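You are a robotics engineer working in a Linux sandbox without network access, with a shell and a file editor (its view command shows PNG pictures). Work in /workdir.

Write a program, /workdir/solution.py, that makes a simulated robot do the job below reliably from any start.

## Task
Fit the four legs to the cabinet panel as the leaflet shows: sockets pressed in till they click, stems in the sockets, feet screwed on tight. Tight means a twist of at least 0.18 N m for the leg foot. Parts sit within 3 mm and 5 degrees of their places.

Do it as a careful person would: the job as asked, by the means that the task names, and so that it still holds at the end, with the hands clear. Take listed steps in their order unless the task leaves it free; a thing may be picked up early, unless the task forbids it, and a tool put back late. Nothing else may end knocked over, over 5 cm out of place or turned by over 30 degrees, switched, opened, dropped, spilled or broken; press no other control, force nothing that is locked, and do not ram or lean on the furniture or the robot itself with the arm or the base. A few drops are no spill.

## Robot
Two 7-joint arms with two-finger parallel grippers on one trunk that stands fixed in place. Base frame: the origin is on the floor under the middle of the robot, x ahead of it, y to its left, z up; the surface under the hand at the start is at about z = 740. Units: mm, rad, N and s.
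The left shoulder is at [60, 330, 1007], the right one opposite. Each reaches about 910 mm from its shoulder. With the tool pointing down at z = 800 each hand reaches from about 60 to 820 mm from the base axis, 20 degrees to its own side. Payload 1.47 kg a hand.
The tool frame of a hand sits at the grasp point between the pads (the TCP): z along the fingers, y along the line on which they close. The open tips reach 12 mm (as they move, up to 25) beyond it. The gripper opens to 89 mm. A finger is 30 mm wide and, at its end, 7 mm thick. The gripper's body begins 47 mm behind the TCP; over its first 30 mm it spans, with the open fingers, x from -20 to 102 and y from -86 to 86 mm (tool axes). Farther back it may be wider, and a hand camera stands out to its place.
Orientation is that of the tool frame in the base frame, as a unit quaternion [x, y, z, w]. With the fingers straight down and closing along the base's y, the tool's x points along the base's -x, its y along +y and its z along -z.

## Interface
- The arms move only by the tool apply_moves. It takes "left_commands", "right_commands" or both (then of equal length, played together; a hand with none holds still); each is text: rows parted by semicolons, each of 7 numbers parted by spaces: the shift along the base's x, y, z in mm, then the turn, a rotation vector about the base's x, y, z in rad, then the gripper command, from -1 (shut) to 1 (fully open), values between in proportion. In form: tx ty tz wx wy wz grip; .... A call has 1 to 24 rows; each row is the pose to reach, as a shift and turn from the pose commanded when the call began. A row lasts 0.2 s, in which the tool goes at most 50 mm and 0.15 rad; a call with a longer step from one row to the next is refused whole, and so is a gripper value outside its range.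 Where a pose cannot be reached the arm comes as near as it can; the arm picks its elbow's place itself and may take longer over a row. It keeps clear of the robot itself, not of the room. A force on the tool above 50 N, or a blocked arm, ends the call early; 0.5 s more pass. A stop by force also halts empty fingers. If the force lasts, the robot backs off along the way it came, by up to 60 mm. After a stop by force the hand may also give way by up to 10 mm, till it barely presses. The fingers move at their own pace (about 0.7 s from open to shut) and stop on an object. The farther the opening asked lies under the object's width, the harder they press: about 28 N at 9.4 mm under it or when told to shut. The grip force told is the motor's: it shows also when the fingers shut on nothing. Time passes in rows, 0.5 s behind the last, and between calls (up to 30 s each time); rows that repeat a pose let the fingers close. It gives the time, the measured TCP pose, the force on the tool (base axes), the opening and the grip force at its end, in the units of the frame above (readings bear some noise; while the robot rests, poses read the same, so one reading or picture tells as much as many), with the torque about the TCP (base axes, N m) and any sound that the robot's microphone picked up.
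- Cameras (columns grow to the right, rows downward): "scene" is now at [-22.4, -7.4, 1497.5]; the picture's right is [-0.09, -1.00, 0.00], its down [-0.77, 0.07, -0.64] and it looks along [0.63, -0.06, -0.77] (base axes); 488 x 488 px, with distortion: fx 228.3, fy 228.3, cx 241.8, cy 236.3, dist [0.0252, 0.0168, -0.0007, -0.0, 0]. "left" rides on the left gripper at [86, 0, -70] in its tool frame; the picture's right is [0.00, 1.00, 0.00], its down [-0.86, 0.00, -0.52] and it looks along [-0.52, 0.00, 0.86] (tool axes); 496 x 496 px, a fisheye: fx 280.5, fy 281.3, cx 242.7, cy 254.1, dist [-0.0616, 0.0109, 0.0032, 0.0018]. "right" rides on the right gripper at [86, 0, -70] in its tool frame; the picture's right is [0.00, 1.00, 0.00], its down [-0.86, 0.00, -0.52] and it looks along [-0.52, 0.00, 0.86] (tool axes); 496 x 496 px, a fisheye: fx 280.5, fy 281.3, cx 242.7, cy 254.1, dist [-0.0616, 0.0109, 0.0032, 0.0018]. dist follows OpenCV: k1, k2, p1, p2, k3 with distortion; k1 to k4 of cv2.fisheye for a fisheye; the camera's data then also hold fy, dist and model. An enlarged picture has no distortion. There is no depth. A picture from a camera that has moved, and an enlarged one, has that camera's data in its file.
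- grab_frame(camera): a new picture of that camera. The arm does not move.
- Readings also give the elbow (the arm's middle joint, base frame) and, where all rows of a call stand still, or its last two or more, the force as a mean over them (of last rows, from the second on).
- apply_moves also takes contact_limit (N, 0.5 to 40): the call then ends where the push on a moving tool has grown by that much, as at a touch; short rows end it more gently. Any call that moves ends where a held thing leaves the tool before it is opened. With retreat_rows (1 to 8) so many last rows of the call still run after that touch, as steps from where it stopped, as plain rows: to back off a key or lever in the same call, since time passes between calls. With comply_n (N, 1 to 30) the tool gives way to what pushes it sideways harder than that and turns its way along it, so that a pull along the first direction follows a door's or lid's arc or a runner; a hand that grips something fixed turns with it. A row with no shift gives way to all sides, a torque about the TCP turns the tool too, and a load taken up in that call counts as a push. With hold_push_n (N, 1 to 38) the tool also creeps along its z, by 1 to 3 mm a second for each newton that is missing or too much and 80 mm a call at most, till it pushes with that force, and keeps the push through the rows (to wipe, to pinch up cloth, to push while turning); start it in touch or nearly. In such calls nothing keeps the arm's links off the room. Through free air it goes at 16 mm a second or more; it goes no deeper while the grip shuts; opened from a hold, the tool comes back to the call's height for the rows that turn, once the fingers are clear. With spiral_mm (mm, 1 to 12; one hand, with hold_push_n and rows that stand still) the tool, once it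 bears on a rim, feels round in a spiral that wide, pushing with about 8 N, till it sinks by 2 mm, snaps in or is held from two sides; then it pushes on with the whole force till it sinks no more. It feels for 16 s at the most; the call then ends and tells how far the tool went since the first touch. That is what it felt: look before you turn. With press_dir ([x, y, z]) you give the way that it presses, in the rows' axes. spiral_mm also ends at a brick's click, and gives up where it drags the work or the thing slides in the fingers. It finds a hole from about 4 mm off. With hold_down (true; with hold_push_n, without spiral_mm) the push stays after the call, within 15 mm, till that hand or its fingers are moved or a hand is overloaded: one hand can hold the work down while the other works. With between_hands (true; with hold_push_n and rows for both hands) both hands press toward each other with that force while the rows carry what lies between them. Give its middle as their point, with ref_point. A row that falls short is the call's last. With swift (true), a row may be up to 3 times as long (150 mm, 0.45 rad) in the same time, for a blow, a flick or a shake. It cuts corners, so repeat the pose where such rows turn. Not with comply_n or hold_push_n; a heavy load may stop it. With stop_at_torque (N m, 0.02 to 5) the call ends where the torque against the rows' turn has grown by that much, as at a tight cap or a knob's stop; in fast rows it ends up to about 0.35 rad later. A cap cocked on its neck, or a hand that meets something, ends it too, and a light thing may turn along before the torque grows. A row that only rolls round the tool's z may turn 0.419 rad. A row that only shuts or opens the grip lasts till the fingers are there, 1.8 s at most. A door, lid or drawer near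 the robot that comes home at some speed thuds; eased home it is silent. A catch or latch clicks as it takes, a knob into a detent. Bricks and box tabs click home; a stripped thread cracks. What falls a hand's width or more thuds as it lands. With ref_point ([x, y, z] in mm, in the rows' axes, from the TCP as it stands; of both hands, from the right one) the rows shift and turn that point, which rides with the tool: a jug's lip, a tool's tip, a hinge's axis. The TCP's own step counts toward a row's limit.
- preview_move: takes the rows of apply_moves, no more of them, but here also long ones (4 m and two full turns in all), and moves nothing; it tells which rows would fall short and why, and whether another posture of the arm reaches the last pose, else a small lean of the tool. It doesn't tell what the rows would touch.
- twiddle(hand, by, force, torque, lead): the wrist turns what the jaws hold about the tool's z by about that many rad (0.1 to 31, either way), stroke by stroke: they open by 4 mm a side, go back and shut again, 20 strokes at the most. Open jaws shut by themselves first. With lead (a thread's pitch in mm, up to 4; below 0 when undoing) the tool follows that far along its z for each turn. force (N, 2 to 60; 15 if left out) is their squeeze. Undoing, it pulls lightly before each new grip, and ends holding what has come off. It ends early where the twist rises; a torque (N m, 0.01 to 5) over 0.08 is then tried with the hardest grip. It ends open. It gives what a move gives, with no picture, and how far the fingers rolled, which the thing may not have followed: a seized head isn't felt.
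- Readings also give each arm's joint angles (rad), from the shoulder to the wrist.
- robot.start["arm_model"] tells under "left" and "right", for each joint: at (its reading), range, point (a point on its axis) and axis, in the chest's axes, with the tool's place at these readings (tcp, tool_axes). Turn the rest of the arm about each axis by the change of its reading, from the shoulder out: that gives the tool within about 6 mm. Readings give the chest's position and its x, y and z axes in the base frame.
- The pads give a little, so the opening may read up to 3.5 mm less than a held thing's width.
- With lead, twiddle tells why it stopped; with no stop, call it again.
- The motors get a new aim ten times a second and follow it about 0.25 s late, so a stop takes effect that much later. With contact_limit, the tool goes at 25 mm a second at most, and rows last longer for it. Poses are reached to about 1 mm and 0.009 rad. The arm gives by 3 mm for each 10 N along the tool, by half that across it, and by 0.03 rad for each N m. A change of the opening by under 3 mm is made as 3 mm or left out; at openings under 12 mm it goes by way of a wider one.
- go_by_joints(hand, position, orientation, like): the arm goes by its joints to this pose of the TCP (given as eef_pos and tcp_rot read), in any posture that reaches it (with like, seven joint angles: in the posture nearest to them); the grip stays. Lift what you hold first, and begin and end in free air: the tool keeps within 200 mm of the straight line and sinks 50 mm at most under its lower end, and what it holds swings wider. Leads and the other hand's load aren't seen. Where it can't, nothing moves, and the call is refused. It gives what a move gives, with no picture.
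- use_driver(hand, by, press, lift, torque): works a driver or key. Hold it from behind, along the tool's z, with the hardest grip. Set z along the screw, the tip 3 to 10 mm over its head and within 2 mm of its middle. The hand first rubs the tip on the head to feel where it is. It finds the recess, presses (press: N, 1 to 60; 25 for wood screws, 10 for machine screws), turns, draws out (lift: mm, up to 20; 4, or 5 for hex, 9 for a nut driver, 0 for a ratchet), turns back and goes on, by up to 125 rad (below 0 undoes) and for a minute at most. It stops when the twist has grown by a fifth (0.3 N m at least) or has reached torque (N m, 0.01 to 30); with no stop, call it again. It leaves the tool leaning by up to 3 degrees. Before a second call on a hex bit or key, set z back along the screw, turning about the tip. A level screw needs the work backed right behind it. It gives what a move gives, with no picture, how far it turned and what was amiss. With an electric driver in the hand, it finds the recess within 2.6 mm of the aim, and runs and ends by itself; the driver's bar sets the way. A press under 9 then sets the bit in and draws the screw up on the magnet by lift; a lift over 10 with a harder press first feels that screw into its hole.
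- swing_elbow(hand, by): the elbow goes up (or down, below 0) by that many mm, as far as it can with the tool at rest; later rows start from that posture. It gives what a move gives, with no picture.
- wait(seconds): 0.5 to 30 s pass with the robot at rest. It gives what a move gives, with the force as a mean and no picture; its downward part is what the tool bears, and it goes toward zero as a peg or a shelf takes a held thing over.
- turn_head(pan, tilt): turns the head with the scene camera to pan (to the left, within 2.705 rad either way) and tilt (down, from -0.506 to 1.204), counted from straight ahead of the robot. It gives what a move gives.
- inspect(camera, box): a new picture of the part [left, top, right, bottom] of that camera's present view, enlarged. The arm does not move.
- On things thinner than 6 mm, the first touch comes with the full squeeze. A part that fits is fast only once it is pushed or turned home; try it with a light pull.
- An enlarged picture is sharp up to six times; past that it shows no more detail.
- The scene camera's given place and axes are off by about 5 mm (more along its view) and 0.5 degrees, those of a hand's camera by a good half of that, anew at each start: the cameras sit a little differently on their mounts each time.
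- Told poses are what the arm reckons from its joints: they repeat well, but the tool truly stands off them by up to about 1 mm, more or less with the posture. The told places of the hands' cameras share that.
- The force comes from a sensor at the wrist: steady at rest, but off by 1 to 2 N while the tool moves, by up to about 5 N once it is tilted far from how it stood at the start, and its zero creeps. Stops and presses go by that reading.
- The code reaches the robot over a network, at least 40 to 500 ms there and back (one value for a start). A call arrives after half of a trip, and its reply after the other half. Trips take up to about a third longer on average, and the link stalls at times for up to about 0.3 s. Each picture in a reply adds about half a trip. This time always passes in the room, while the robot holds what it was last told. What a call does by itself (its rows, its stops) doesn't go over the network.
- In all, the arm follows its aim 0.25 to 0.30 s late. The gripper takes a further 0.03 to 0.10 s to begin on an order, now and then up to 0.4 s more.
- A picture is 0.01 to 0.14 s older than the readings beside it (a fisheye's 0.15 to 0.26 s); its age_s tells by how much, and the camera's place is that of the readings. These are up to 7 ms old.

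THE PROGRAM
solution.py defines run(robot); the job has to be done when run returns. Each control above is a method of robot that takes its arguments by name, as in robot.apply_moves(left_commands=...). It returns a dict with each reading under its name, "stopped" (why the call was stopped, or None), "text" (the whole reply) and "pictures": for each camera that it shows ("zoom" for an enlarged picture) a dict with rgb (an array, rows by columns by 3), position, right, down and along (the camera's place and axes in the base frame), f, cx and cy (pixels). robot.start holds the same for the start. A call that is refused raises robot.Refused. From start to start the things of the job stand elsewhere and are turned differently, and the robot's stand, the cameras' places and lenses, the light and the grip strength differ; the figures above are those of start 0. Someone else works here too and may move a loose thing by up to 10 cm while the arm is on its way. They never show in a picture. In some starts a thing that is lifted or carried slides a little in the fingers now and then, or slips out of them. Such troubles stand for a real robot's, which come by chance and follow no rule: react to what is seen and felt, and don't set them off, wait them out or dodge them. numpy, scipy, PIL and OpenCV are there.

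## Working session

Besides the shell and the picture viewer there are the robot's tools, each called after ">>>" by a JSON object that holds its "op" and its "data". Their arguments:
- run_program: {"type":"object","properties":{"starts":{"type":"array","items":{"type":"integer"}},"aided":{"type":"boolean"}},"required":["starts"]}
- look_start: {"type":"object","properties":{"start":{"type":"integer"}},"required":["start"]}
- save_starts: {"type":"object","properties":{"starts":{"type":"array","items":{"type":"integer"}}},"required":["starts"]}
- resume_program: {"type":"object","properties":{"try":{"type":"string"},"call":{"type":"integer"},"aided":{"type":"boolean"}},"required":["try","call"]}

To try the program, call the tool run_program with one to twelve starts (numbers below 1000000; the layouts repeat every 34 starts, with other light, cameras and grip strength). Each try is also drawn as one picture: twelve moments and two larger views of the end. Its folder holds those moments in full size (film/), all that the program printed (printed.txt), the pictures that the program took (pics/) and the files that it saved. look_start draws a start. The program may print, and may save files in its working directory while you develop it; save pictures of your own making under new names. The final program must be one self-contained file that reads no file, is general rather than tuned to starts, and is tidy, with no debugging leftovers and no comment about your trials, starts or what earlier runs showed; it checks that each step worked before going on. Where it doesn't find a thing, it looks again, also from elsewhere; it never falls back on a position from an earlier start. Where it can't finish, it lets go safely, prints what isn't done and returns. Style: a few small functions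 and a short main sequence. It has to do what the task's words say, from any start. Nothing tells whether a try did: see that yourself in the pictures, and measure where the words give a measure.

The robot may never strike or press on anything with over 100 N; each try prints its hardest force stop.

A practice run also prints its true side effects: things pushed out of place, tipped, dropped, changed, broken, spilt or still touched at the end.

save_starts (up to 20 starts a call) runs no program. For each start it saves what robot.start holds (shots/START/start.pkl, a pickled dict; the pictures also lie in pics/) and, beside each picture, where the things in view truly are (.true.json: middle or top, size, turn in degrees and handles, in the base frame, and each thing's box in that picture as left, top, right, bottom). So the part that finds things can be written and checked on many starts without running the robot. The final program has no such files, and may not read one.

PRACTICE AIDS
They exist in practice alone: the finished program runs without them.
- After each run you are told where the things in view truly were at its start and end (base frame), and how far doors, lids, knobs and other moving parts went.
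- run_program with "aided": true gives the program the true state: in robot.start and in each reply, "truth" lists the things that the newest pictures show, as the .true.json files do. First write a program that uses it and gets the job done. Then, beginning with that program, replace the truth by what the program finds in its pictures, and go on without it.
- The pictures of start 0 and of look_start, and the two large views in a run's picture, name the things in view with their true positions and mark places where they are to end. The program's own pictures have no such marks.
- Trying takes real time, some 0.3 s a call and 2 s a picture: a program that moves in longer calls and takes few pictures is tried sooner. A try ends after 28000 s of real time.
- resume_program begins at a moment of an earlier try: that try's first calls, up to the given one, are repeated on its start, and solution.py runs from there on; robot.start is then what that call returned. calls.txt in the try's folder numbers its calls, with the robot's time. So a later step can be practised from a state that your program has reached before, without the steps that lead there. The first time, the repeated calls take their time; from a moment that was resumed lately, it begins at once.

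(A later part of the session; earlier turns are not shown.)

```bash
cd /workdir && sed -n 290,540p d_job.py
```

```text
        raise Trouble(f"there is no room to grip the {part.kind}")
    hand.grasp = grip = best[1]
    log_grip(hand, part, grip)  # DEV
    hand.opening = grip.opening
    hand.move(hand.within_reach(frame(hand.pose[:3, 3], grip.pose[:3, :3])), backed_off(grip.pose))
    hand.creep(grip.pose)
    hand.grip(0)
    show(hand, "gripped")  # DEV
    if not hand.holding or not -6 < hand.read("finger_gap") - grip.gap < 4:
        raise Trouble(f"the grip missed the {part.kind}")
    bench.loose.remove(part)
    hand.load = Part(part.kind, np.linalg.inv(hand.pose) @ part.pose)


def measure_load(hand, view):
    """Measures how the held part lies in the fingers; tells whether that is still straight enough to fit it."""
    sights, held, axes = [(view, hand.covers)], hand.held, hand.pose[:3, :3]
    if not hand.holding:
        raise Trouble(f"the {held.kind} has slipped out of the fingers")
    seen, share = best_fit(sights, [held], [2, 2, 2, 0, 0, 0.1], 3, axes)
    log_fit("held", sights, held, seen, share)  # DEV
    if share < 0.87:
        slides = [frame([x, 0, z], turn([0, tilt, 0])) for x, z, tilt in product((-8, 0, 8), (-3, 5, 13, 21), (-0.15, 0, 0.15))]
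        slid = best_fit(sights, [Part(held.kind, hand.pose @ slide @ hand.load.pose) for slide in slides], [6, 2, 6, 0, 0.15, 0.1], 5, axes)
        log_fit("slid?", sights, held, *slid)  # DEV
        seen, share = slid if slid[1] > share + 0.12 else (seen, share)
    if share > 0.6:
        hand.load.pose = np.linalg.inv(hand.pose) @ seen.pose
    return share > 0.6 and np.hypot(*hand.load.pose[:2, 3]) < 4 and hand.load.pose[2, 2] < -np.cos(0.04)


def let_go(hand):
    """Opens the fingers and draws them back, clear of the part."""
    hand.grip(hand.grasp.opening)
    hand.load = hand.grasp = None
    hand.move(hand.within_reach(backed_off(hand.pose)), hand.within_reach(raised(backed_off(hand.pose), 16)))


def set_down(bench, hand):
    """Sets the held part down on a free spot, by touch."""
    bench.carry(hand, raised(resting_pose(bench, hand), 19))
    measure_load(hand, hand.look(bounds(hand.held.points, 15)))
    axis = hand.held.pose[:3, 2]
    if 0.8 < axis[2] < 0.999:
        righting = Rotation.align_vectors([UP], [axis])[0].as_matrix()
        hand.move(frame(hand.held.middle, righting) @ frame(-hand.held.middle) @ hand.pose)
    if hand.play([raised(hand.pose, -step) for step in range(2, 47, 2)], contact_limit=2.5) or not hand.holding:
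        raise Trouble(f"the {hand.load.kind} did not come to stand")
    part = hand.held
    show(hand, "set down")  # DEV
    if part.pose[2, 2] > 0.98:
        level = PANEL if beyond_panel(bench.panel, part.middle) < 0 else TABLE
        part = Part(part.kind, frame([*part.pose[:2, 3], level], about_z(heading(part.pose[:3, 0]))))
        part.sure = True
    bench.loose.append(part)
    let_go(hand)


# ---------------------------------------------------------------- fitting

def measure_seat(bench, hand, view, corner):
    """The pose that the held part is to have, from the holes or the part that it goes into."""
    kind = hand.load.kind
    seat = bench.seat(corner, kind)
    if kind == "socket":
        spots, numbers = match_holes(holes_in(view, place(bench.panel, CORNERS[corner]), (30, 50), 0.2), bench.panel)
        found, shift = len(numbers) >= 2, (spots - place(bench.panel, HOLES[numbers])).sum(0) / max(len(numbers), 1)
        log("   holes", numbers, shift)  # DEV
    else:
        *lower, below = bench.legs[corner].values()
        sights = [(view, hand.covers + hand.held.bodies + [part.bodies[1] for part in lower])]
        seen, share = fit_outline(sights, below, [3, 3, 0, 0, 0, 0], 4)
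        log_fit("seat", sights, below, seen, share)  # DEV
        found, shift = share > 0.55, (seen.pose - seat)[:3, 3] * [1, 1, 0]
    if not found:
        raise Trouble(f"the place for the {kind} was not seen")
    return frame(shift) @ seat


def tool_over(hand, seat):
    """The pose of the tool, fingers down, that puts the held part at its seat with the wrist well within its range."""
    yaw = heading(seat[:3, 3] - hand.shoulder) + np.pi
    yaw += wrap(heading(seat[:3, 0]) - heading(tool_axes(yaw) @ hand.load.pose[:3, 0]), SYMMETRY[hand.load.kind])
    return frame(seat[:3, 3] - tool_axes(yaw) @ hand.load.pose[:3, 3], tool_axes(yaw))


def line_up(bench, hand, corner):
    """Brings the held part to just over its place; returns its pose when fitted."""
    kind = hand.load.kind
    seat = bench.seat(corner, kind)
    bench.carry(hand, hand.within_reach(raised(tool_over(hand, seat), DEPTH[kind] + 50)))
    view = hand.look(np.vstack([bounds(hand.held.points, [8, 8, 0]), place(seat, box([-42, -30, -SEAT[kind] * 0.4], [42, 30, DEPTH[kind]]))]))
    if not measure_load(hand, view):
        raise Trouble(f"the {kind} has slid in the fingers")
    seat = measure_seat(bench, hand, view, corner)
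    goal = raised(tool_over(hand, seat), DEPTH[kind] + 3)
    hand.move(hand.within_reach(raised(goal, 12)))
    hand.creep(goal)
    show(hand, "lined up")  # DEV
    return seat


def proud(hand, seat):
    """How far the held part stands above its seat."""
    return (hand.held.pose - seat)[2, 3]


def start_in(hand, seat, force):
    """Lowers the held part into its place with a light push, and feels round if it bears on the rim."""
    on_rim = DEPTH[hand.load.kind] - 0.7
    hand.press(force, 2.6)
    log("   started", proud(hand, seat))  # DEV
    if proud(hand, seat) > on_rim:
        hand.press(force + 2, 1, spiral_mm=3)
    if proud(hand, seat) > on_rim:
        raise Trouble(f"the {hand.load.kind} did not go in")


def press_socket(hand, seat):
    """Presses harder and harder until the socket clicks."""
    for force in (18, 28, 38):
        if "snap" not in hand.reading["text"]:
            hand.press(force, 3)
    hand.press(1, 2.4)


def insert_stem(hand, seat):
    for force in (20, 34):
        if proud(hand, seat) > 1.5:
            hand.press(force, 2.4)
    hand.press(1, 1.6)


def regrip(hand):
    """Lets go of the foot, turns the wrist back and takes the foot again."""
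    hand.press(1, 0.8)
    hand.grip(hand.grasp.gap + 14)
    hand.spin(-2.85 - hand.roll, 0.41)
    hand.grip(0)


def tighten(hand, zero):
    """Turns on in small steps; tells whether the twist, read at rest, has come well over the 0.18 N m asked."""
    for _ in range(14):
        hand.spin(0.035, 0.1)
        show(hand, "tighten")  # DEV
        if hand.read("moment")[2] - zero > 0.255:
            return True
    return False


def screw_foot(hand, seat):
    zero = hand.read("moment")[2]
    for _ in range(14):
        if hand.roll > 2.0:
            regrip(hand)
        if not hand.spin(min(2.6 - hand.roll, 5.7), 0.24, hold_push_n=4, stop_at_torque=0.11) and tighten(hand, zero):
            return
    raise Trouble("the foot did not come tight")


def sits_home(bench, hand, part):
    """Whether the hand's camera shows a fitted part at the height of its seat."""
    view = hand.look(bounds(part.points, [15, 15, 0]))
    sights = [(view, hand.covers)]
    seen, share = best_fit(sights, [Part(part.kind, raised(part.pose, lift)) for lift in (0, 5, 12)], [0.3, 0.3, 8, 0, 0, 0], 4)
    log_fit("home?", sights, part, seen, share)  # DEV
    return share > 0.5 and abs((seen.pose - part.pose)[2, 3]) < 2.5


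def fit(bench, hand):
    """Fits the held part: where it stands if it is started at a corner already, or else at the next corner of this hand."""
    kind = hand.load.kind
    offsets = {corner: (hand.held.pose - bench.seat(corner, kind))[:3, 3] for corner in bench.lacking(kind)}
    started = [corner for corner, offset in offsets.items() if np.hypot(*offset[:2]) < 3 and offset[2] < DEPTH[kind] - 1.5]
    corner = (started + corners_for(bench, hand, kind))[0]
    seat = frame(offsets[corner] * [1, 1, 0]) @ bench.seat(corner, kind) if started else line_up(bench, hand, corner)
    start_in(hand, seat, {"socket": 10, "stem": 8, "foot": 5}[kind])
    try:
        {"socket": press_socket, "stem": insert_stem, "foot": screw_foot}[kind](hand, seat)
        log("   proud", proud(hand, seat))  # DEV
    finally:
        let_go(hand)
    if not sits_home(bench, hand, Part(kind, seat)):
        raise Trouble(f"the {kind} did not go home")
    bench.legs[corner][kind] = Part(kind, seat)


def move_one(bench, kind):
    """Fits one more part of a kind, or sets one down so that it can be fitted: more upright, or in reach of the right hand."""
    if not any(part.kind == kind for part in bench.loose):
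        search(bench, kind)
    for part in [part for part in bench.loose if part.kind == kind and not part.sure]:
        examine(bench, part)
    hand, part, for_fitting = choose_move(bench, kind)
    log("MOVE", hand.name, kind, part.middle, "fit" if for_fitting else "relay")  # DEV
    pick_up(bench, hand, part, for_fitting)
    if for_fitting:
        fit(bench, hand)
    else:
        set_down(bench, hand)


def free_hands(bench):
    """After a trouble: sets down a part that is still held, and opens the fingers."""
    for hand in bench.hands:
        if hand.load and hand.holding:
            set_down(bench, hand)
        elif hand.grasp:
            let_go(hand)


def fit_all(bench, kind):
    """Fits the four parts of a kind, and looks at the bench anew whenever a step has not worked."""
    for _ in range(10):
        try:
            free_hands(bench)
            survey(bench)
            for _ in range(16):
                move_one(bench, kind)
                if not bench.lacking(kind):
                    return
        except Trouble as trouble:
            log("TROUBLE", trouble)  # DEV
            print(f"Trying again: {trouble}.")
    raise Trouble(f"a {kind} could not be brought to its place")


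def withdraw(bench):
    """Sets down whatever is held and takes both hands clear."""
    for _ in range(3):
        try:
            free_hands(bench)
            return bench.park()
        except Trouble as trouble:
            print(f"The hands are not clear yet: {trouble}.")


def run(robot):
    bench = Bench(robot)
    try:
        take_bearings(bench)
        for kind in SEAT:
            fit_all(bench, kind)
    except Trouble as trouble:
        print(f"Not done: {trouble}. Still to fit:", ", ".join(f"{len(bench.lacking(kind))} x {kind}" for kind in SEAT))
    withdraw(bench)
    log_end(bench)  # DEV
```

```bash
cd /workdir && cat z_dev.py; cat tmp/drop1.py; cat mk.sh; cat lg.sh; cat off.py; cat tmp/v6.py; cat tmp/t9.py; cat tmp/v4.py
```

```text
import pickle, time, re
np.set_printoptions(precision=1, suppress=True, linewidth=200, floatmode='maxprec')
T0 = time.time()
LOG = open('log.txt', 'w', buffering=1); JLOG = open('joints.txt', 'w', buffering=1)
DEV = dict(truth=[], n=0, t=0, calls=0, data=[], drop={}, drops=0)
def log(*a):
    print(f"[{DEV['calls']} {DEV['t']:.0f}s]", *[round(float(x), 2) if isinstance(x, (float, np.floating)) else x for x in a], file=LOG)
def show(h, tag='', quiet=False):
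    r = h.reading; n = h.name
    extra = [l.split('; the commanded')[0][:150] for l in r['text'].split('\n') if not l.startswith(('left_', 'right_', 'left j', 'right j', 'chest', 'head', 't:', 'truth', 'stops so far'))]
    print(DEV['calls'], n[0], np.round(r[n + '_eef_pos']), np.array2string(np.array(r[n + '_joint angles']), precision=2), r[n + '_elbow'], file=JLOG)
    if quiet and not extra and not r['stopped']: return
    R = h.pose[:3, :3] @ np.diag([-1, 1, -1])
    log('  .' if not (quiet and (extra or r['stopped'])) else '  !', tag, n[0], r[n + '_eef_pos'], 'ypr', Rotation.from_matrix(R).as_euler('ZYX', degrees=True).round(1), 'roll %.2f' % h.roll, 'F', r[n + '_contact_force'], 'M', r[n + '_moment'], 'gap', r[n + '_finger_gap'], r[n + '_grip_force'], extra or '')
def pack(v): return dict(image=np.clip(v.image, 0, 255).astype(np.uint8), pose=v.pose, focus=v.focus, centre=v.centre)
def tilt_of(p): return np.degrees(np.arccos(np.clip(p.pose[2, 2], -1, 1)))
def near_truth(part):
    ts = [t for t in DEV['truth'] if part.kind in t['name'] and 'leaflet' not in t['name']]
    if not ts: return ''
    t = min(ts, key=lambda t: np.linalg.norm(part.middle - t['centre']))
    return f"err {part.middle - t['centre']} true tilt {t['tilt']}"
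def keep(name, **d):
    DEV['n'] += 1
    pickle.dump(dict(d, truth=DEV['truth']), open(f"d{DEV['n']:03d}_{name}.pkl", 'wb'))
def state(bench): return dict(panel=bench.panel, leaflet=bench.leaflet.pose, legs=[{k: p.pose for k, p in leg.items()} for leg in bench.legs], loose=[(p.kind, p.pose, p.sure) for p in bench.loose])
def log_fit(tag, sights, before, seen, share):
    keep(tag.strip('?') + '_' + seen.kind, sights=[(pack(v), c) for v, c in sights], before=before.pose, seen=seen.pose, kind=seen.kind)
    log('  ', tag, DEV['n'], seen.kind, seen.middle, 'moved', seen.middle - before.middle, 'tilt %.1f' % tilt_of(seen), 'share %.2f' % share, near_truth(seen))
def log_examine(bench, sights, plan, before, seen, share):
    keep('examine_' + seen.kind, sights=[(pack(v), c) for v, c in sights], plan=pack(plan), before=before.pose, seen=seen.pose, kind=seen.kind, **state(bench))
    log('EXAMINE', DEV['n'], seen.kind, seen.middle, 'moved', seen.middle - before.middle, 'tilt %.0f -> %.1f' % (tilt_of(before), tilt_of(seen)), 'share %.2f' % share, near_truth(seen))
def log_grip(hand, part, grip):
    a = grip.pose[:3, :3].T @ part.pose[:3, 2]
    log('   grip lean %.0f slope %.0f pitch %.0f roll %.1f gap %d/%d slack %.0f' % (np.degrees(np.arccos(min(-grip.pose[2, 2], 1))), np.degrees(np.arcsin(grip.pose[2, 1])), np.degrees(np.arctan2(a[0], -a[2])), hand.roll_at(grip.pose), grip.gap, grip.opening, hand.slack(grip.pose)), 'bite %.0f' % (tip_reach(grip.gap) - local(grip.pose, place(part.pose, UP * GRIP_HEIGHT[part.kind]))[2]))
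def log_survey(bench, plan):
    keep('survey', view=pack(plan), **state(bench))
    log('SURVEY', DEV['n'], 'loose', len(bench.loose), 'all', len(bench.parts), '; '.join(f"{p.kind[:3]} {p.middle.round().astype(int)} t{tilt_of(p):.0f} {getattr(p, 'note', '')}" for p in bench.loose if not p.sure),
        '| truly astray:', [(t['name'][4:7], t['centre'], t['tilt']) for t in DEV['truth'] if 'leaflet' not in t['name'] and (t['tilt'] > 3 or min([99] + [np.linalg.norm(p.middle - t['centre']) for p in bench.parts]) > 6)] or '')
def log_end(bench):
    bench.scene.robot.grab_frame(camera='scene')
    log('END', f'{time.time() - T0:.0f} s real', 'fitted', len(bench.parts) - len(bench.loose))
class Spy:
    def __init__(self, robot): self.robot = robot
    def __getattr__(self, name):
        f = getattr(self.robot, name)
        if name in ('start', 'Refused'): return f
        def call(**k):
            DEV['calls'] += 1
            r = f(**k)
            DEV['t'] = r.get('t', DEV['t'])
            if r.get('pictures'): DEV['truth'] = r.get('truth', [])
            return r
        return call
real_run = run
def run(robot):
    DEV['rng'] = np.random.default_rng(int(abs(np.sum(robot.start['pictures']['scene']['rgb'][::7, ::7].astype(int)))) + DEV.get('seed', 0))
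    real_run(Spy(robot))
real_follow = Hand.follow
def follow(self, rows, **options):
    """practice only: opens the fingers on the way, to try the recovery"""
    if self.load and not options and len(rows) > 8 and DEV['drop'].get(self.load.kind, 0) > 0 and DEV['rng'].random() < DEV.get('chance', 0.5):
        DEV['drop'][self.load.kind] -= 1
        k = int(min(DEV['rng'].uniform(3, len(rows) * 1.2), len(rows)))
        self.play(rows[:k]); log('TEST DROP', self.load.kind, self.held.middle, k, len(rows))
        self.opening = 80; self.play((rows[k:] + rows[-1:])[:3]); self.grip(80); self.grip(0)
        raise Trouble('test drop')
    return real_follow(self, rows, **options)
Hand.follow = follow
DEV['drop']={'socket':2,'stem':2,'foot':2}; DEV['chance']=0.45; DEV['seed']=1
#!/bin/sh
# mk.sh: dev build (with optional extra file); mk.sh final: the clean program
if [ "$1" = final ]; then cat a_geo.py b_vis.py c_hand.py d_job.py | grep -v '# DEV$' > solution.py
else cat a_geo.py b_vis.py c_hand.py d_job.py z_dev.py $1 > solution.py; fi
python3 -c "import ast;ast.parse(open('solution.py').read())" && wc -l solution.py
#!/bin/sh
# lg.sh RUN [level]: compact logs. level 0: events; 1: also fits
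for d in runs/$1*; do echo "== $d $(tail -n 3 $d/printed.txt | cut -c1-200)"
if [ "${2:-0}" = 0 ]; then grep -v '^\[[^]]*\]    \?[^ !]' $d/log.txt | grep -v 'calibrate\|MOVE.*fit$' | cut -c1-${3:-230}; else grep -v '^\[[^]]*\]   \. ' $d/log.txt | cut -c1-${3:-200}; fi; done
# offline access to the program's code
import pickle, glob, sys, time, numpy as np, cv2
from PIL import Image
np.set_printoptions(precision=1, suppress=True, linewidth=200)
def log(*a): pass
def show(*a, **k): pass
def log_fit(*a): pass
for _f in ('a_geo.py', 'b_vis.py', 'c_hand.py', 'd_job.py'): exec(compile(open('/workdir/' + _f).read(), _f, 'exec'))
def unpack(v): return View(v['image'].astype(np.float32), v['pose'], v['focus'], v['centre'])
def load(f): return pickle.load(open(f, 'rb'))
def draw(view, parts, covers=(), gamma=0.6, colours=((255, 0, 0), (0, 255, 0), (255, 255, 0), (0, 200, 255))):
    im = (255 * (np.clip(view.image, 0, 255) / 255) ** gamma).astype(np.uint8).copy()
    for k, p in enumerate(parts):
        pts, _ = silhouette(view, p.bodies, covers)
        for q in view.pixels(pts): cv2.circle(im, (int(round(q[0])), int(round(q[1]))), 1, colours[k % len(colours)], -1)
    return im
def sheet(ims, out='/workdir/tmp/m.png', cols=4, size=380):
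    ims = [cv2.resize(i, (size, int(size * i.shape[0] / i.shape[1])), interpolation=cv2.INTER_AREA) for i in ims]
    h = max(i.shape[0] for i in ims); rows = (len(ims) + cols - 1) // cols
    M = np.zeros((rows * h, cols * size, 3), np.uint8)
    for k, i in enumerate(ims): M[k // cols * h:k // cols * h + i.shape[0], k % cols * size:(k % cols + 1) * size] = i
    Image.fromarray(M).save(out)
import sys; sys.path.insert(0,'/workdir')
from off import *
from multiprocessing import Pool
cv2.setNumThreads(1)
def one(f):
    d=load(f); kind=d['kind']; before=Part(kind,d['before']); panel=d['panel']; leaflet=Part('leaflet',d['leaflet'])
    others=[Part(k,p) for k,p,s in d['loose']]+[Part(k,p) for leg in d['legs'] for k,p in leg.items()]
    sights=[(unpack(v),c) for v,c in d['sights']]
    t0=time.process_time()
    plans=[]
    for i,(v,c) in enumerate(sights):
        plan=mosaic([v],panel) if i==0 else unpack(d['plan'])
        plan.image=(plastic_in(plan,panel,leaflet,others)*~paint(plan,c[:7],2)).astype(np.float32)
        plans.append(plan)
    score,share,p=pose_from(sights,plans,kind,before.middle,[])
    ts=[t for t in d['truth'] if kind in t['name'] and 'leaflet' not in t['name']]
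    if not ts: return f+' no truth',None
    t=min(ts,key=lambda t:np.linalg.norm(before.middle-t['centre']))
    tl=np.degrees(np.arccos(np.clip(p.pose[2,2],-1,1))); e=np.linalg.norm(p.middle-t['centre'])
    bad=e>3.5 or abs(tl-t['tilt'])>6
    return f"{'BAD' if bad else '   '} {f[18:]:38s} far {np.linalg.norm(before.middle-t['centre']):.0f} err {e:.1f} tilt {tl:.0f}/{t['tilt']} share {share:.2f} mouth {mouth_shows(sights,p):.2f} score {score:.0f} {time.process_time()-t0:.0f}s",([draw(v,[p],c) for v,c in sights]+[np.dstack([np.clip(q.from_above(before.middle,(151,151),1).image*80+170,0,255).astype(np.uint8)]*3) for q in plans] if bad else None)
fs=[]; seen=set()
for f in sorted(glob.glob('/workdir/runs/021*/d*_examine_*')):
    d=load(f); key=(f[:27],tuple((d['before'][:3,3]/4).round()))
    if key not in seen: seen.add(key); fs.append(f)
with Pool(2) as p: R=p.map(one,fs,1)
print('\n'.join(r[0] for r in R))
ims=[i for r in R if r[1] and ' far ' in r[0] and float(r[0].split(' far ')[1].split()[0])<50 for i in r[1]]
if ims: sheet(ims[:40],cols=8,size=245)
import sys; sys.path.insert(0,'/workdir')
from off import *
# detector regression on stored survey plans of the first program
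for f in sorted(glob.glob('/workdir/runs/01[689]*/d001_survey.pkl'))+['/workdir/runs/018_start0/d003_survey.pkl','/workdir/runs/018_start0/d006_survey.pkl']:
    d=load(f); plan=unpack(d['view']); t=time.time()
    leaf=find_leaflet(plan,d['panel'])
    ps=find_parts(plan,d['panel'],leaf,[],0.6); t1=time.time()
    ps2=find_parts(plan,d['panel'],leaf,ps,0.35)
    print(f[14:],len(ps),len(ps2),'%.1f %.1f'%(t1-t,time.time()-t1))
    for p in ps+ps2:
        tr=min([x for x in d['truth'] if 'leaflet' not in x['name']],key=lambda x:np.linalg.norm(p.middle-x['centre']))
        e=np.linalg.norm(p.middle-tr['centre'])
        if e>4 or p.kind not in tr['name'] or not p.sure: print('   ',p.kind,p.middle,p.note,'sure',p.sure,'tilt %.0f'%np.degrees(np.arccos(np.clip(p.pose[2,2],-1,1))),'|',tr['name'],tr['centre'],tr['tilt'])
import sys; sys.path.insert(0,'/workdir')
from off import *
ims=[]
for a in sys.argv[1:]:
    r,n=a.split(':')
    f=glob.glob(f'/workdir/runs/{r}/d{int(n):03d}_*')[0]; d=load(f)
    for v,c in d['sights']:
        ims.append(draw(unpack(v),[Part(d['kind'],d['seen'])],c))
sheet(ims,cols=6,size=330)
```

```bash
cd /workdir && ls runs | tail -30 && ./lg.sh 021 0 170 | head -150
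```

```text
010_start0
011_start0
012_start0
013_start0
014_start0
015_start0
016_start0
017_start0
018_start0
019_start2
019_start4
019_start7
020_start1
020_start10
020_start11
020_start16
020_start5
020_start9
021_start0
021_start12
021_start13
021_start14
021_start15
021_start17
021_start2
021_start3
021_start4
021_start6
021_start7
021_start8
== runs/021_start0 Trying again: no foot can be gripped.
Trying again: no foot can be gripped.
Not done: a foot could not be brought to its place. Still to fit: 0 x socket, 0 x stem, 1 x foot
[36 64s] SURVEY 1 loose 12 all 12 ste [ 775 -231  790] t0 1634/0.71 | truly astray: [('ste', [767.0, -230.0, 790.0], 0)]
[66 134s] TEST DROP socket [536.8 112.4 823.3] 19 22
[69 137s] TROUBLE test drop
[76 145s] SURVEY 6 loose 11 all 12 soc [530 105 788] t0 3415/1.00; ste [ 775 -231  790] t0 1637/0.71 | truly astray: [('ste', [767.0, -230.0, 790.0], 0)]
[85 165s] EXAMINE 7 socket [531.4 105.1 787.6] moved [ 1.6 -0.2  0.1] tilt 0 -> 0.6 share 0.83 err [0.4 0.1 0.6] true tilt 0
[93 180s] TEST DROP socket [539.5  91.2 837.9] 8 9
[96 183s] TROUBLE test drop
[103 191s] SURVEY 9 loose 11 all 12 soc [539  91 786] t0 ; ste [ 775 -231  790] t0 1632/0.71 | truly astray: [('ste', [767.0, -230.0, 790.0], 0)]
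[112 208s] EXAMINE 10 socket [539.7  90.3 786.1] moved [ 0.5 -0.5  0.6] tilt 0 -> 1.1 share 0.87 err [-0.3  0.3  0.1] true tilt 2
[133 246s] MOVE left socket [517.5 245.3 757.5] relay
[171 320s] MOVE left socket [637.  227.4 757.5] relay
[216 401s] SURVEY 24 loose 8 all 12 ste [ 775 -231  790] t0 1615/0.71 | truly astray: [('ste', [767.0, -230.0, 790.0], 0)]
[225 416s] EXAMINE 25 stem [ 766.5 -228.1  790.3] moved [-9.   3.1  0.3] tilt 0 -> 0.5 share 0.97 err [-0.5  1.9  0.3] true tilt 0
[233 433s] TEST DROP stem [ 500.7 -478.3  809.7] 9 35
[236 437s] TROUBLE test drop
[247 451s] SURVEY 29 loose 8 all 12 ste [ 601 -473  757] t90 2051/0.88 | truly astray: [('ste', [600.0, -473.0, 757.0], 90)]
[256 466s] EXAMINE 30 stem [ 600.1 -472.3  756.6] moved [-1.   0.8 -0.4] tilt 90 -> 89.2 share 0.97 err [ 0.1  0.7 -0.4] true tilt 90
[264 480s] TEST DROP stem [ 519.4 -341.2  810.3] 3 22
[267 483s] TROUBLE test drop
[274 491s] SURVEY 32 loose 8 all 12 ste [ 516 -334  790] t0 2227/0.89 | truly astray: [('ste', [600.0, -473.0, 757.0], 90)]
[283 506s] EXAMINE 33 stem [ 514.8 -333.1  790.3] moved [-0.9  0.6  0.3] tilt 0 -> 0.2 share 1.00 err [-0.2  0.9  0.3] true tilt 0
[322 571s] MOVE right stem [ 766.5 -228.1  790.3] relay
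[355 630s] MOVE right stem [ 600.1 -472.3  756.6] relay
[397 708s] SURVEY 54 loose 4 all 12  | truly astray: 
[405 725s] TROUBLE the grip missed the foot
[412 734s] SURVEY 56 loose 4 all 12 foo [434  27 763] t67 830/0.89 | truly astray: [('foo', [434.0, 27.0, 762.0], 69)]
[421 749s] EXAMINE 57 foot [434.   26.7 762.2] moved [ 0.5 -0.4 -0.5] tilt 67 -> 69.2 share 0.99 err [-0.  -0.3  0.2] true tilt 69
[483 879s] TEST DROP foot [ 474.1 -351.9  775.1] 12 28
[486 883s] TROUBLE test drop
[493 890s] SURVEY 63 loose 3 all 12 foo [ 478 -356  755] t0 2000/1.00 | truly astray: [('foo', [434.0, 27.0, 762.0], 69)]
[502 905s] EXAMINE 64 foot [ 476.8 -354.6  755.2] moved [-1.   1.1  0.2] tilt 0 -> 3.1 share 0.92 err [-0.2  1.4  0.2] true tilt 0
[510 922s] TEST DROP foot [ 623.9 -297.4  843.8] 8 23
[513 925s] TROUBLE test drop
[520 933s] SURVEY 66 loose 3 all 12 foo [ 535 -382  755] t180 1374/1.00 | truly astray: [('foo', [434.0, 27.0, 762.0], 69), ('foo', [535.0, -382.0, 755.0], 180)]
[529 948s] EXAMINE 67 foot [ 535.  -380.9  754.3] moved [-0.1  0.7 -0.7] tilt 180 -> 178.8 share 0.99 err [ 0.   1.1 -0.7] true tilt 180
[539 970s] TROUBLE the foot has slid in the fingers
[550 988s] SURVEY 72 loose 3 all 12  | truly astray: [('foo', [434.0, 27.0, 762.0], 69), ('foo', [535.0, -382.0, 755.0], 180)]
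[600 1097s] MOVE left foot [434.   26.7 762.2] relay
[669 1240s] TROUBLE no foot can be gripped
[674 1244s] SURVEY 83 loose 1 all 12  | truly astray: [('foo', [535.0, -382.0, 755.0], 180)]
[674 1244s] TROUBLE no foot can be gripped
[677 1244s] SURVEY 84 loose 1 all 12  | truly astray: [('foo', [535.0, -382.0, 755.0], 180)]
[677 1244s] TROUBLE no foot can be gripped
[680 1244s] SURVEY 85 loose 1 all 12  | truly astray: [('foo', [535.0, -382.0, 755.0], 180)]
[680 1244s] TROUBLE no foot can be gripped
[683 1244s] SURVEY 86 loose 1 all 12  | truly astray: [('foo', [535.0, -382.0, 755.0], 180)]
[683 1244s] TROUBLE no foot can be gripped
[686 1244s] SURVEY 87 loose 1 all 12  | truly astray: [('foo', [535.0, -382.0, 755.0], 180)]
[686 1244s] TROUBLE no foot can be gripped
[687 1244s] END 1154 s real fitted 11
== runs/021_start12 Trying again: no foot can be gripped.
Trying again: no foot can be gripped.
Not done: a foot could not be brought to its place. Still to fit: 0 x socket, 0 x stem, 1 x foot
[37 68s] SURVEY 1 loose 12 all 12  | truly astray: 
[47 109s] TEST DROP socket [ 690.9 -188.   837.9] 37 37
[50 113s] TROUBLE test drop
[54 117s] REFUSED swing
[58 121s] SURVEY 3 loose 12 all 12 soc [ 682 -179  788] t0 1804/0.69 | truly astray: [('soc', [689.0, -181.0, 787.0], 0)]
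[67 144s] EXAMINE 4 socket [ 688.9 -179.   787.5] moved [ 7.1 -0.1 -0. ] tilt 0 -> 0.9 share 0.98 err [-0.1  2.   0.5] true tilt 0
[75 159s] TEST DROP socket [ 690.2 -183.1  810.3] 5 9
[78 163s] TROUBLE test drop
[85 170s] SURVEY 6 loose 12 all 12 soc [ 666 -192  788] t0 1443/0.62 | truly astray: [('soc', [674.0, -194.0, 787.0], 0)]
[94 192s] EXAMINE 7 socket [ 674.  -192.5  787.2] moved [ 7.6 -0.1 -0.3] tilt 0 -> 0.6 share 0.88 err [0.  1.5 0.2] true tilt 0
[161 320s] MOVE left socket [517.1 392.  757.5] relay
[168 333s] TROUBLE the grip missed the socket
[175 340s] SURVEY 18 loose 9 all 12 soc [611 390 758] t0 3120/1.00 | truly astray: 
[184 359s] EXAMINE 19 socket [614.6 389.7 757.7] moved [ 3.6 -0.4  0.2] tilt 0 -> 0.2 share 0.97 err [-0.4 -0.3  0.7] true tilt 0
[184 359s] MOVE left socket [614.6 389.7 757.7] relay
[226 436s] SURVEY 25 loose 8 all 12  | truly astray: 
[255 489s] TEST DROP stem [ 622.4 -285.2  909.7] 14 25
[256 490s]   ! play 3  r [596.9, -254.6, 917.3] ypr [-170.7    0.    -0.1] roll 0.03 F [-0.2, -0.4, -1.0] M [0.04, -0.03, -0.01] gap 79.6 0.2 ['heard: thud']
[258 492s] TROUBLE test drop
[264 499s] SURVEY 31 loose 7 all 12 ste [ 533 -363  757] t90 1470/0.83 | truly astray: [('ste', [532.0, -363.0, 757.0], 90)]
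[273 515s] EXAMINE 32 stem [ 532.1 -361.8  757.5] moved [-0.6  1.   0.5] tilt 90 -> 89.4 share 0.95 err [0.1 1.2 0.5] true tilt 90
[292 549s] MOVE right stem [ 774.2 -457.   790. ] relay
[325 610s] MOVE right stem [ 532.1 -361.8  757.5] relay
[333 628s] TEST DROP stem [ 537.7 -259.3  910.4] 12 30
[334 629s]   ! play 3  r [548.7, -214.5, 967.5] ypr [158.6  31.   18.2] roll 1.33 F [0.2, -0.7, -1.4] M [-0.03, -0.06, 0.04] gap 79.6 0.0 ['heard: thud, thud']
[336 631s] TROUBLE test drop
[342 639s] SURVEY 45 loose 5 all 12 ste [ 727 -307  757] t90 2010/0.88 | truly astray: [('ste', [725.0, -309.0, 757.0], 90)]
[351 656s] EXAMINE 46 stem [ 724.8 -307.4  757.5] moved [-2.  -0.   0.5] tilt 90 -> 89.3 share 1.00 err [-0.2  1.6  0.5] true tilt 90
[351 656s] MOVE right stem [ 724.8 -307.4  757.5] relay
[393 735s] SURVEY 53 loose 4 all 12  | truly astray: 
[402 752s] TEST DROP foot [ 449.8 -238.4  794.8] 3 38
[405 756s] TROUBLE test drop
[412 764s] SURVEY 55 loose 4 all 12 foo [ 450 -237  755] t0 1853/0.97 | truly astray: 
[421 780s] EXAMINE 56 foot [ 448.8 -235.2  755.7] moved [-1.6  1.6  0.7] tilt 0 -> 1.4 share 0.99 err [-0.2  1.8  0.7] true tilt 0
[536 1038s] TEST DROP foot [ 542.9 -234.5  910.3] 27 32
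[537 1039s]   ! play 3  r [540.8, -195.5, 954.1] ypr [-164.7    0.2    0. ] roll 0.02 F [-0.3, -0.8, -1.1] M [0.11, -0.04, 0.01] gap 79.6 0.0 ['heard: thud']
[539 1041s] TROUBLE test drop
[545 1047s] SURVEY 66 loose 2 all 12 foo [ 563 -443  755] t180 1727/1.00 | truly astray: [('foo', [560.0, -444.0, 755.0], 180)]
[554 1064s] EXAMINE 67 foot [ 560.6 -442.6  755. ] moved [-2.4  0.6 -0. ] tilt 180 -> 179.5 share 0.97 err [ 0.6  1.4 -0. ] true tilt 180
[554 1064s] MOVE right foot [ 873.1 -302.6  755. ] relay
[618 1203s] TROUBLE no foot can be gripped
[623 1207s] SURVEY 74 loose 1 all 12  | truly astray: [('foo', [560.0, -444.0, 755.0], 180)]
[623 1207s] TROUBLE no foot can be gripped
[626 1207s] SURVEY 75 loose 1 all 12  | truly astray: [('foo', [560.0, -444.0, 755.0], 180)]
[626 1207s] TROUBLE no foot can be gripped
[629 1207s] SURVEY 76 loose 1 all 12  | truly astray: [('foo', [560.0, -444.0, 755.0], 180)]
[629 1207s] TROUBLE no foot can be gripped
[632 1207s] SURVEY 77 loose 1 all 12  | truly astray: [('foo', [560.0, -444.0, 755.0], 180)]
[632 1207s] TROUBLE no foot can be gripped
[635 1207s] SURVEY 78 loose 1 all 12  | truly astray: [('foo', [560.0, -444.0, 755.0], 180)]
[635 1207s] TROUBLE no foot can be gripped
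[638 1207s] SURVEY 79 loose 1 all 12  | truly astray: [('foo', [560.0, -444.0, 755.0], 180)]
[638 1207s] TROUBLE no foot can be gripped
[641 1207s] SURVEY 80 loose 1 all 12  | truly astray: [('foo', [560.0, -444.0, 755.0], 180)]
[641 1207s] TROUBLE no foot can be gripped
[642 1207s] END 1148 s real fitted 11
== runs/021_start13 Trying again: no foot can be gripped.
Trying again: no foot can be gripped.
Not done: a foot could not be brought to its place. Still to fit: 0 x socket, 0 x stem, 1 x foot
[36 76s] SURVEY 1 loose 12 all 12  | truly astray: 
[102 236s] MOVE left socket [589.3 299.9 757.5] relay
[144 325s] SURVEY 16 loose 8 all 12  | truly astray: 
[153 348s] TEST DROP stem [ 588.1 -222.5  909.8] 14 25
[156 352s] TROUBLE test drop
[162 359s] SURVEY 18 loose 8 all 12 ste [ 560 -360  790] t0 2903/0.96; ste [ 574 -329  757] t90 1787/0.89; ste [ 655 -250  757] t90 2084/0.94; ste [ 785 -316  757] t90 18
[171 380s] EXAMINE 19 stem [ 560.1 -360.   790. ] moved [-0.1 -0.4 -0. ] tilt 0 -> 0.4 share 0.99 err [ 0.1 -1.  -0. ] true tilt 0
[179 396s] EXAMINE 20 stem [ 574.5 -329.6  757.3] moved [ 0.6 -0.7  0.3] tilt 90 -> 90.4 share 0.92 err [ 0.5 -0.6  0.3] true tilt 90
[187 412s] EXAMINE 21 stem [ 654.6 -250.   757.6] moved [ 0.  -0.2  0.6] tilt 90 -> 90.2 share 0.90 err [0.6 0.  0.6] true tilt 90
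[197 429s] EXAMINE 22 stem [ 786.  -316.6  757.2] moved [ 0.6 -0.3  0.2] tilt 90 -> 90.0 share 0.99 err [ 0.  -0.6  0.2] true tilt 90
[217 468s] MOVE right stem [ 574.5 -329.6  757.3] relay
[251 540s] MOVE right stem [ 654.6 -250.   757.6] relay
[260 563s] TEST DROP stem [ 614.9 -279.4  809.3] 26 26
[263 568s] TROUBLE test drop
[275 584s] SURVEY 37 loose 6 all 12  | truly astray: [('ste', [786.0, -316.0, 757.0], 90)]
[287 614s] TROUBLE the stem has slid in the fingers
[298 634s] SURVEY 42 loose 6 all 12  | truly astray: [('ste', [786.0, -316.0, 757.0], 90)]
[318 675s] MOVE right stem [ 786.  -316.6  757.2] relay
[329 701s]   ! play 5  r [610.5, -336.2, 820.4] ypr [  75.4   80.6 -179.5] roll -2.41 F [0.2, -1.0, 0.0] M [-0.09, 0.02, 0.1] gap 33.1 27.3 ['the right wrist leant on som
[331 705s]   ! play 1  r [613.9, -336.8, 818.9] ypr [ 68.6  80.9 173.6] roll -2.42 F [0.3, -1.3, -0.1] M [-0.02, 0.0, 0.1] gap 56.0 0.0 ['the right wrist leant on somethi
[332 706s]   ! play 6  r [611.8, -341.8, 818.6] ypr [ 68.7  80.9 173.6] roll -2.41 F [0.3, -1.0, 0.4] M [-0.08, 0.02, 0.1] gap 56.3 0.0 ['the right wrist leant on somethi
[332 706s] TROUBLE the right hand was stopped: stopped in row 3 (right hand): the arm was blocked; the commanded pose is now the measured one
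[333 708s]   ! play 5  r [611.8, -340.3, 976.0] ypr [ 69.   81.  173.8] roll -2.25 F [0.0, -1.1, -0.2] M [-0.01, 0.0, 0.05] gap 56.0 0.0 ['the right wrist leant on someth
[334 711s]   ! swing r [199.9, -619.5, 1030.7] ypr [-126.     0.1   -0.1] roll -2.04 F [0.4, -1.0, 0.1] M [0.16, 0.07, 0.02] gap 56.3 0.2 ['hardest press of base, trunk o
[337 711s] SURVEY 50 loose 5 all 12 foo [ 523 -456  755] t0 2190/1.00 | truly astray: 
[337 711s] MOVE right stem [ 618.4 -320.1  790. ] relay
[338 719s]   ! swing r [618.5, -320.8, 959.9] ypr [-178.7   -0.1    0.1] roll -0.00 F [0.5, -1.2, 0.3] M [0.19, 0.08, 0.01] gap 56.3 0.2 ['hardest press of base, trunk or
[339 721s]   ! play 3  r [618.9, -319.7, 911.2] ypr [-178.2    0.2    0.1] roll -0.01 F [0.6, -0.9, 0.6] M [0.14, 0.1, 0.02] gap 88.7 0.0 ['hardest press of base, trunk o
[342 726s]   ! play 6  r [620.3, -321.3, 865.3] ypr [-176.6   -0.3   -0.4] roll -0.05 F [0.7, -0.9, 0.4] M [0.14, 0.11, 0.02] gap 56.0 0.0 ['hardest press of base, trunk 
[344 730s]   ! play 1  r [620.6, -321.7, 812.0] ypr [-176.     0.1    0. ] roll -0.05 F [0.6, -1.1, 0.2] M [0.17, 0.09, 0.02] gap 56.0 0.1 ['hardest press of base, trunk 
[345 732s]   ! play 1  r [620.6, -321.7, 812.0] ypr [-176.     0.1    0.1] roll -0.05 F [0.8, -0.9, 0.3] M [0.13, 0.11, 0.02] gap 33.7 28.0 ['hardest press of base, trunk
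[346 738s]   ! play 24  r [614.6, -39.6, 864.0] ypr [-149.9   -0.1    0.2] roll 0.03 F [0.9, -1.3, -0.1] M [0.19, 0.12, 0.02] gap 33.7 27.4 ['hardest press of base, trunk
[347 740s]   ! play 2  r [614.5, -39.4, 860.4] ypr [-149.9   -0.1    0.2] roll 0.03 F [0.8, -1.2, 0.0] M [0.18, 0.12, 0.02] gap 33.7 27.9 ['hardest press of base, trunk o
[351 746s]   ! play 1  r [614.3, -39.7, 842.3] ypr [-149.9   -0.1    0.2] roll 0.04 F [0.6, -1.0, 0.6] M [0.16, 0.09, 0.02] gap 56.3 0.0 ['hardest press of base, trunk or
[352 748s]   ! play 6  r [614.3, -39.3, 912.1] ypr [-149.9   -0.     0.1] roll 0.02 F [0.8, -0.9, 0.1] M [0.13, 0.13, 0.01] gap 56.3 0.0 ['hardest press of base, trunk or
```

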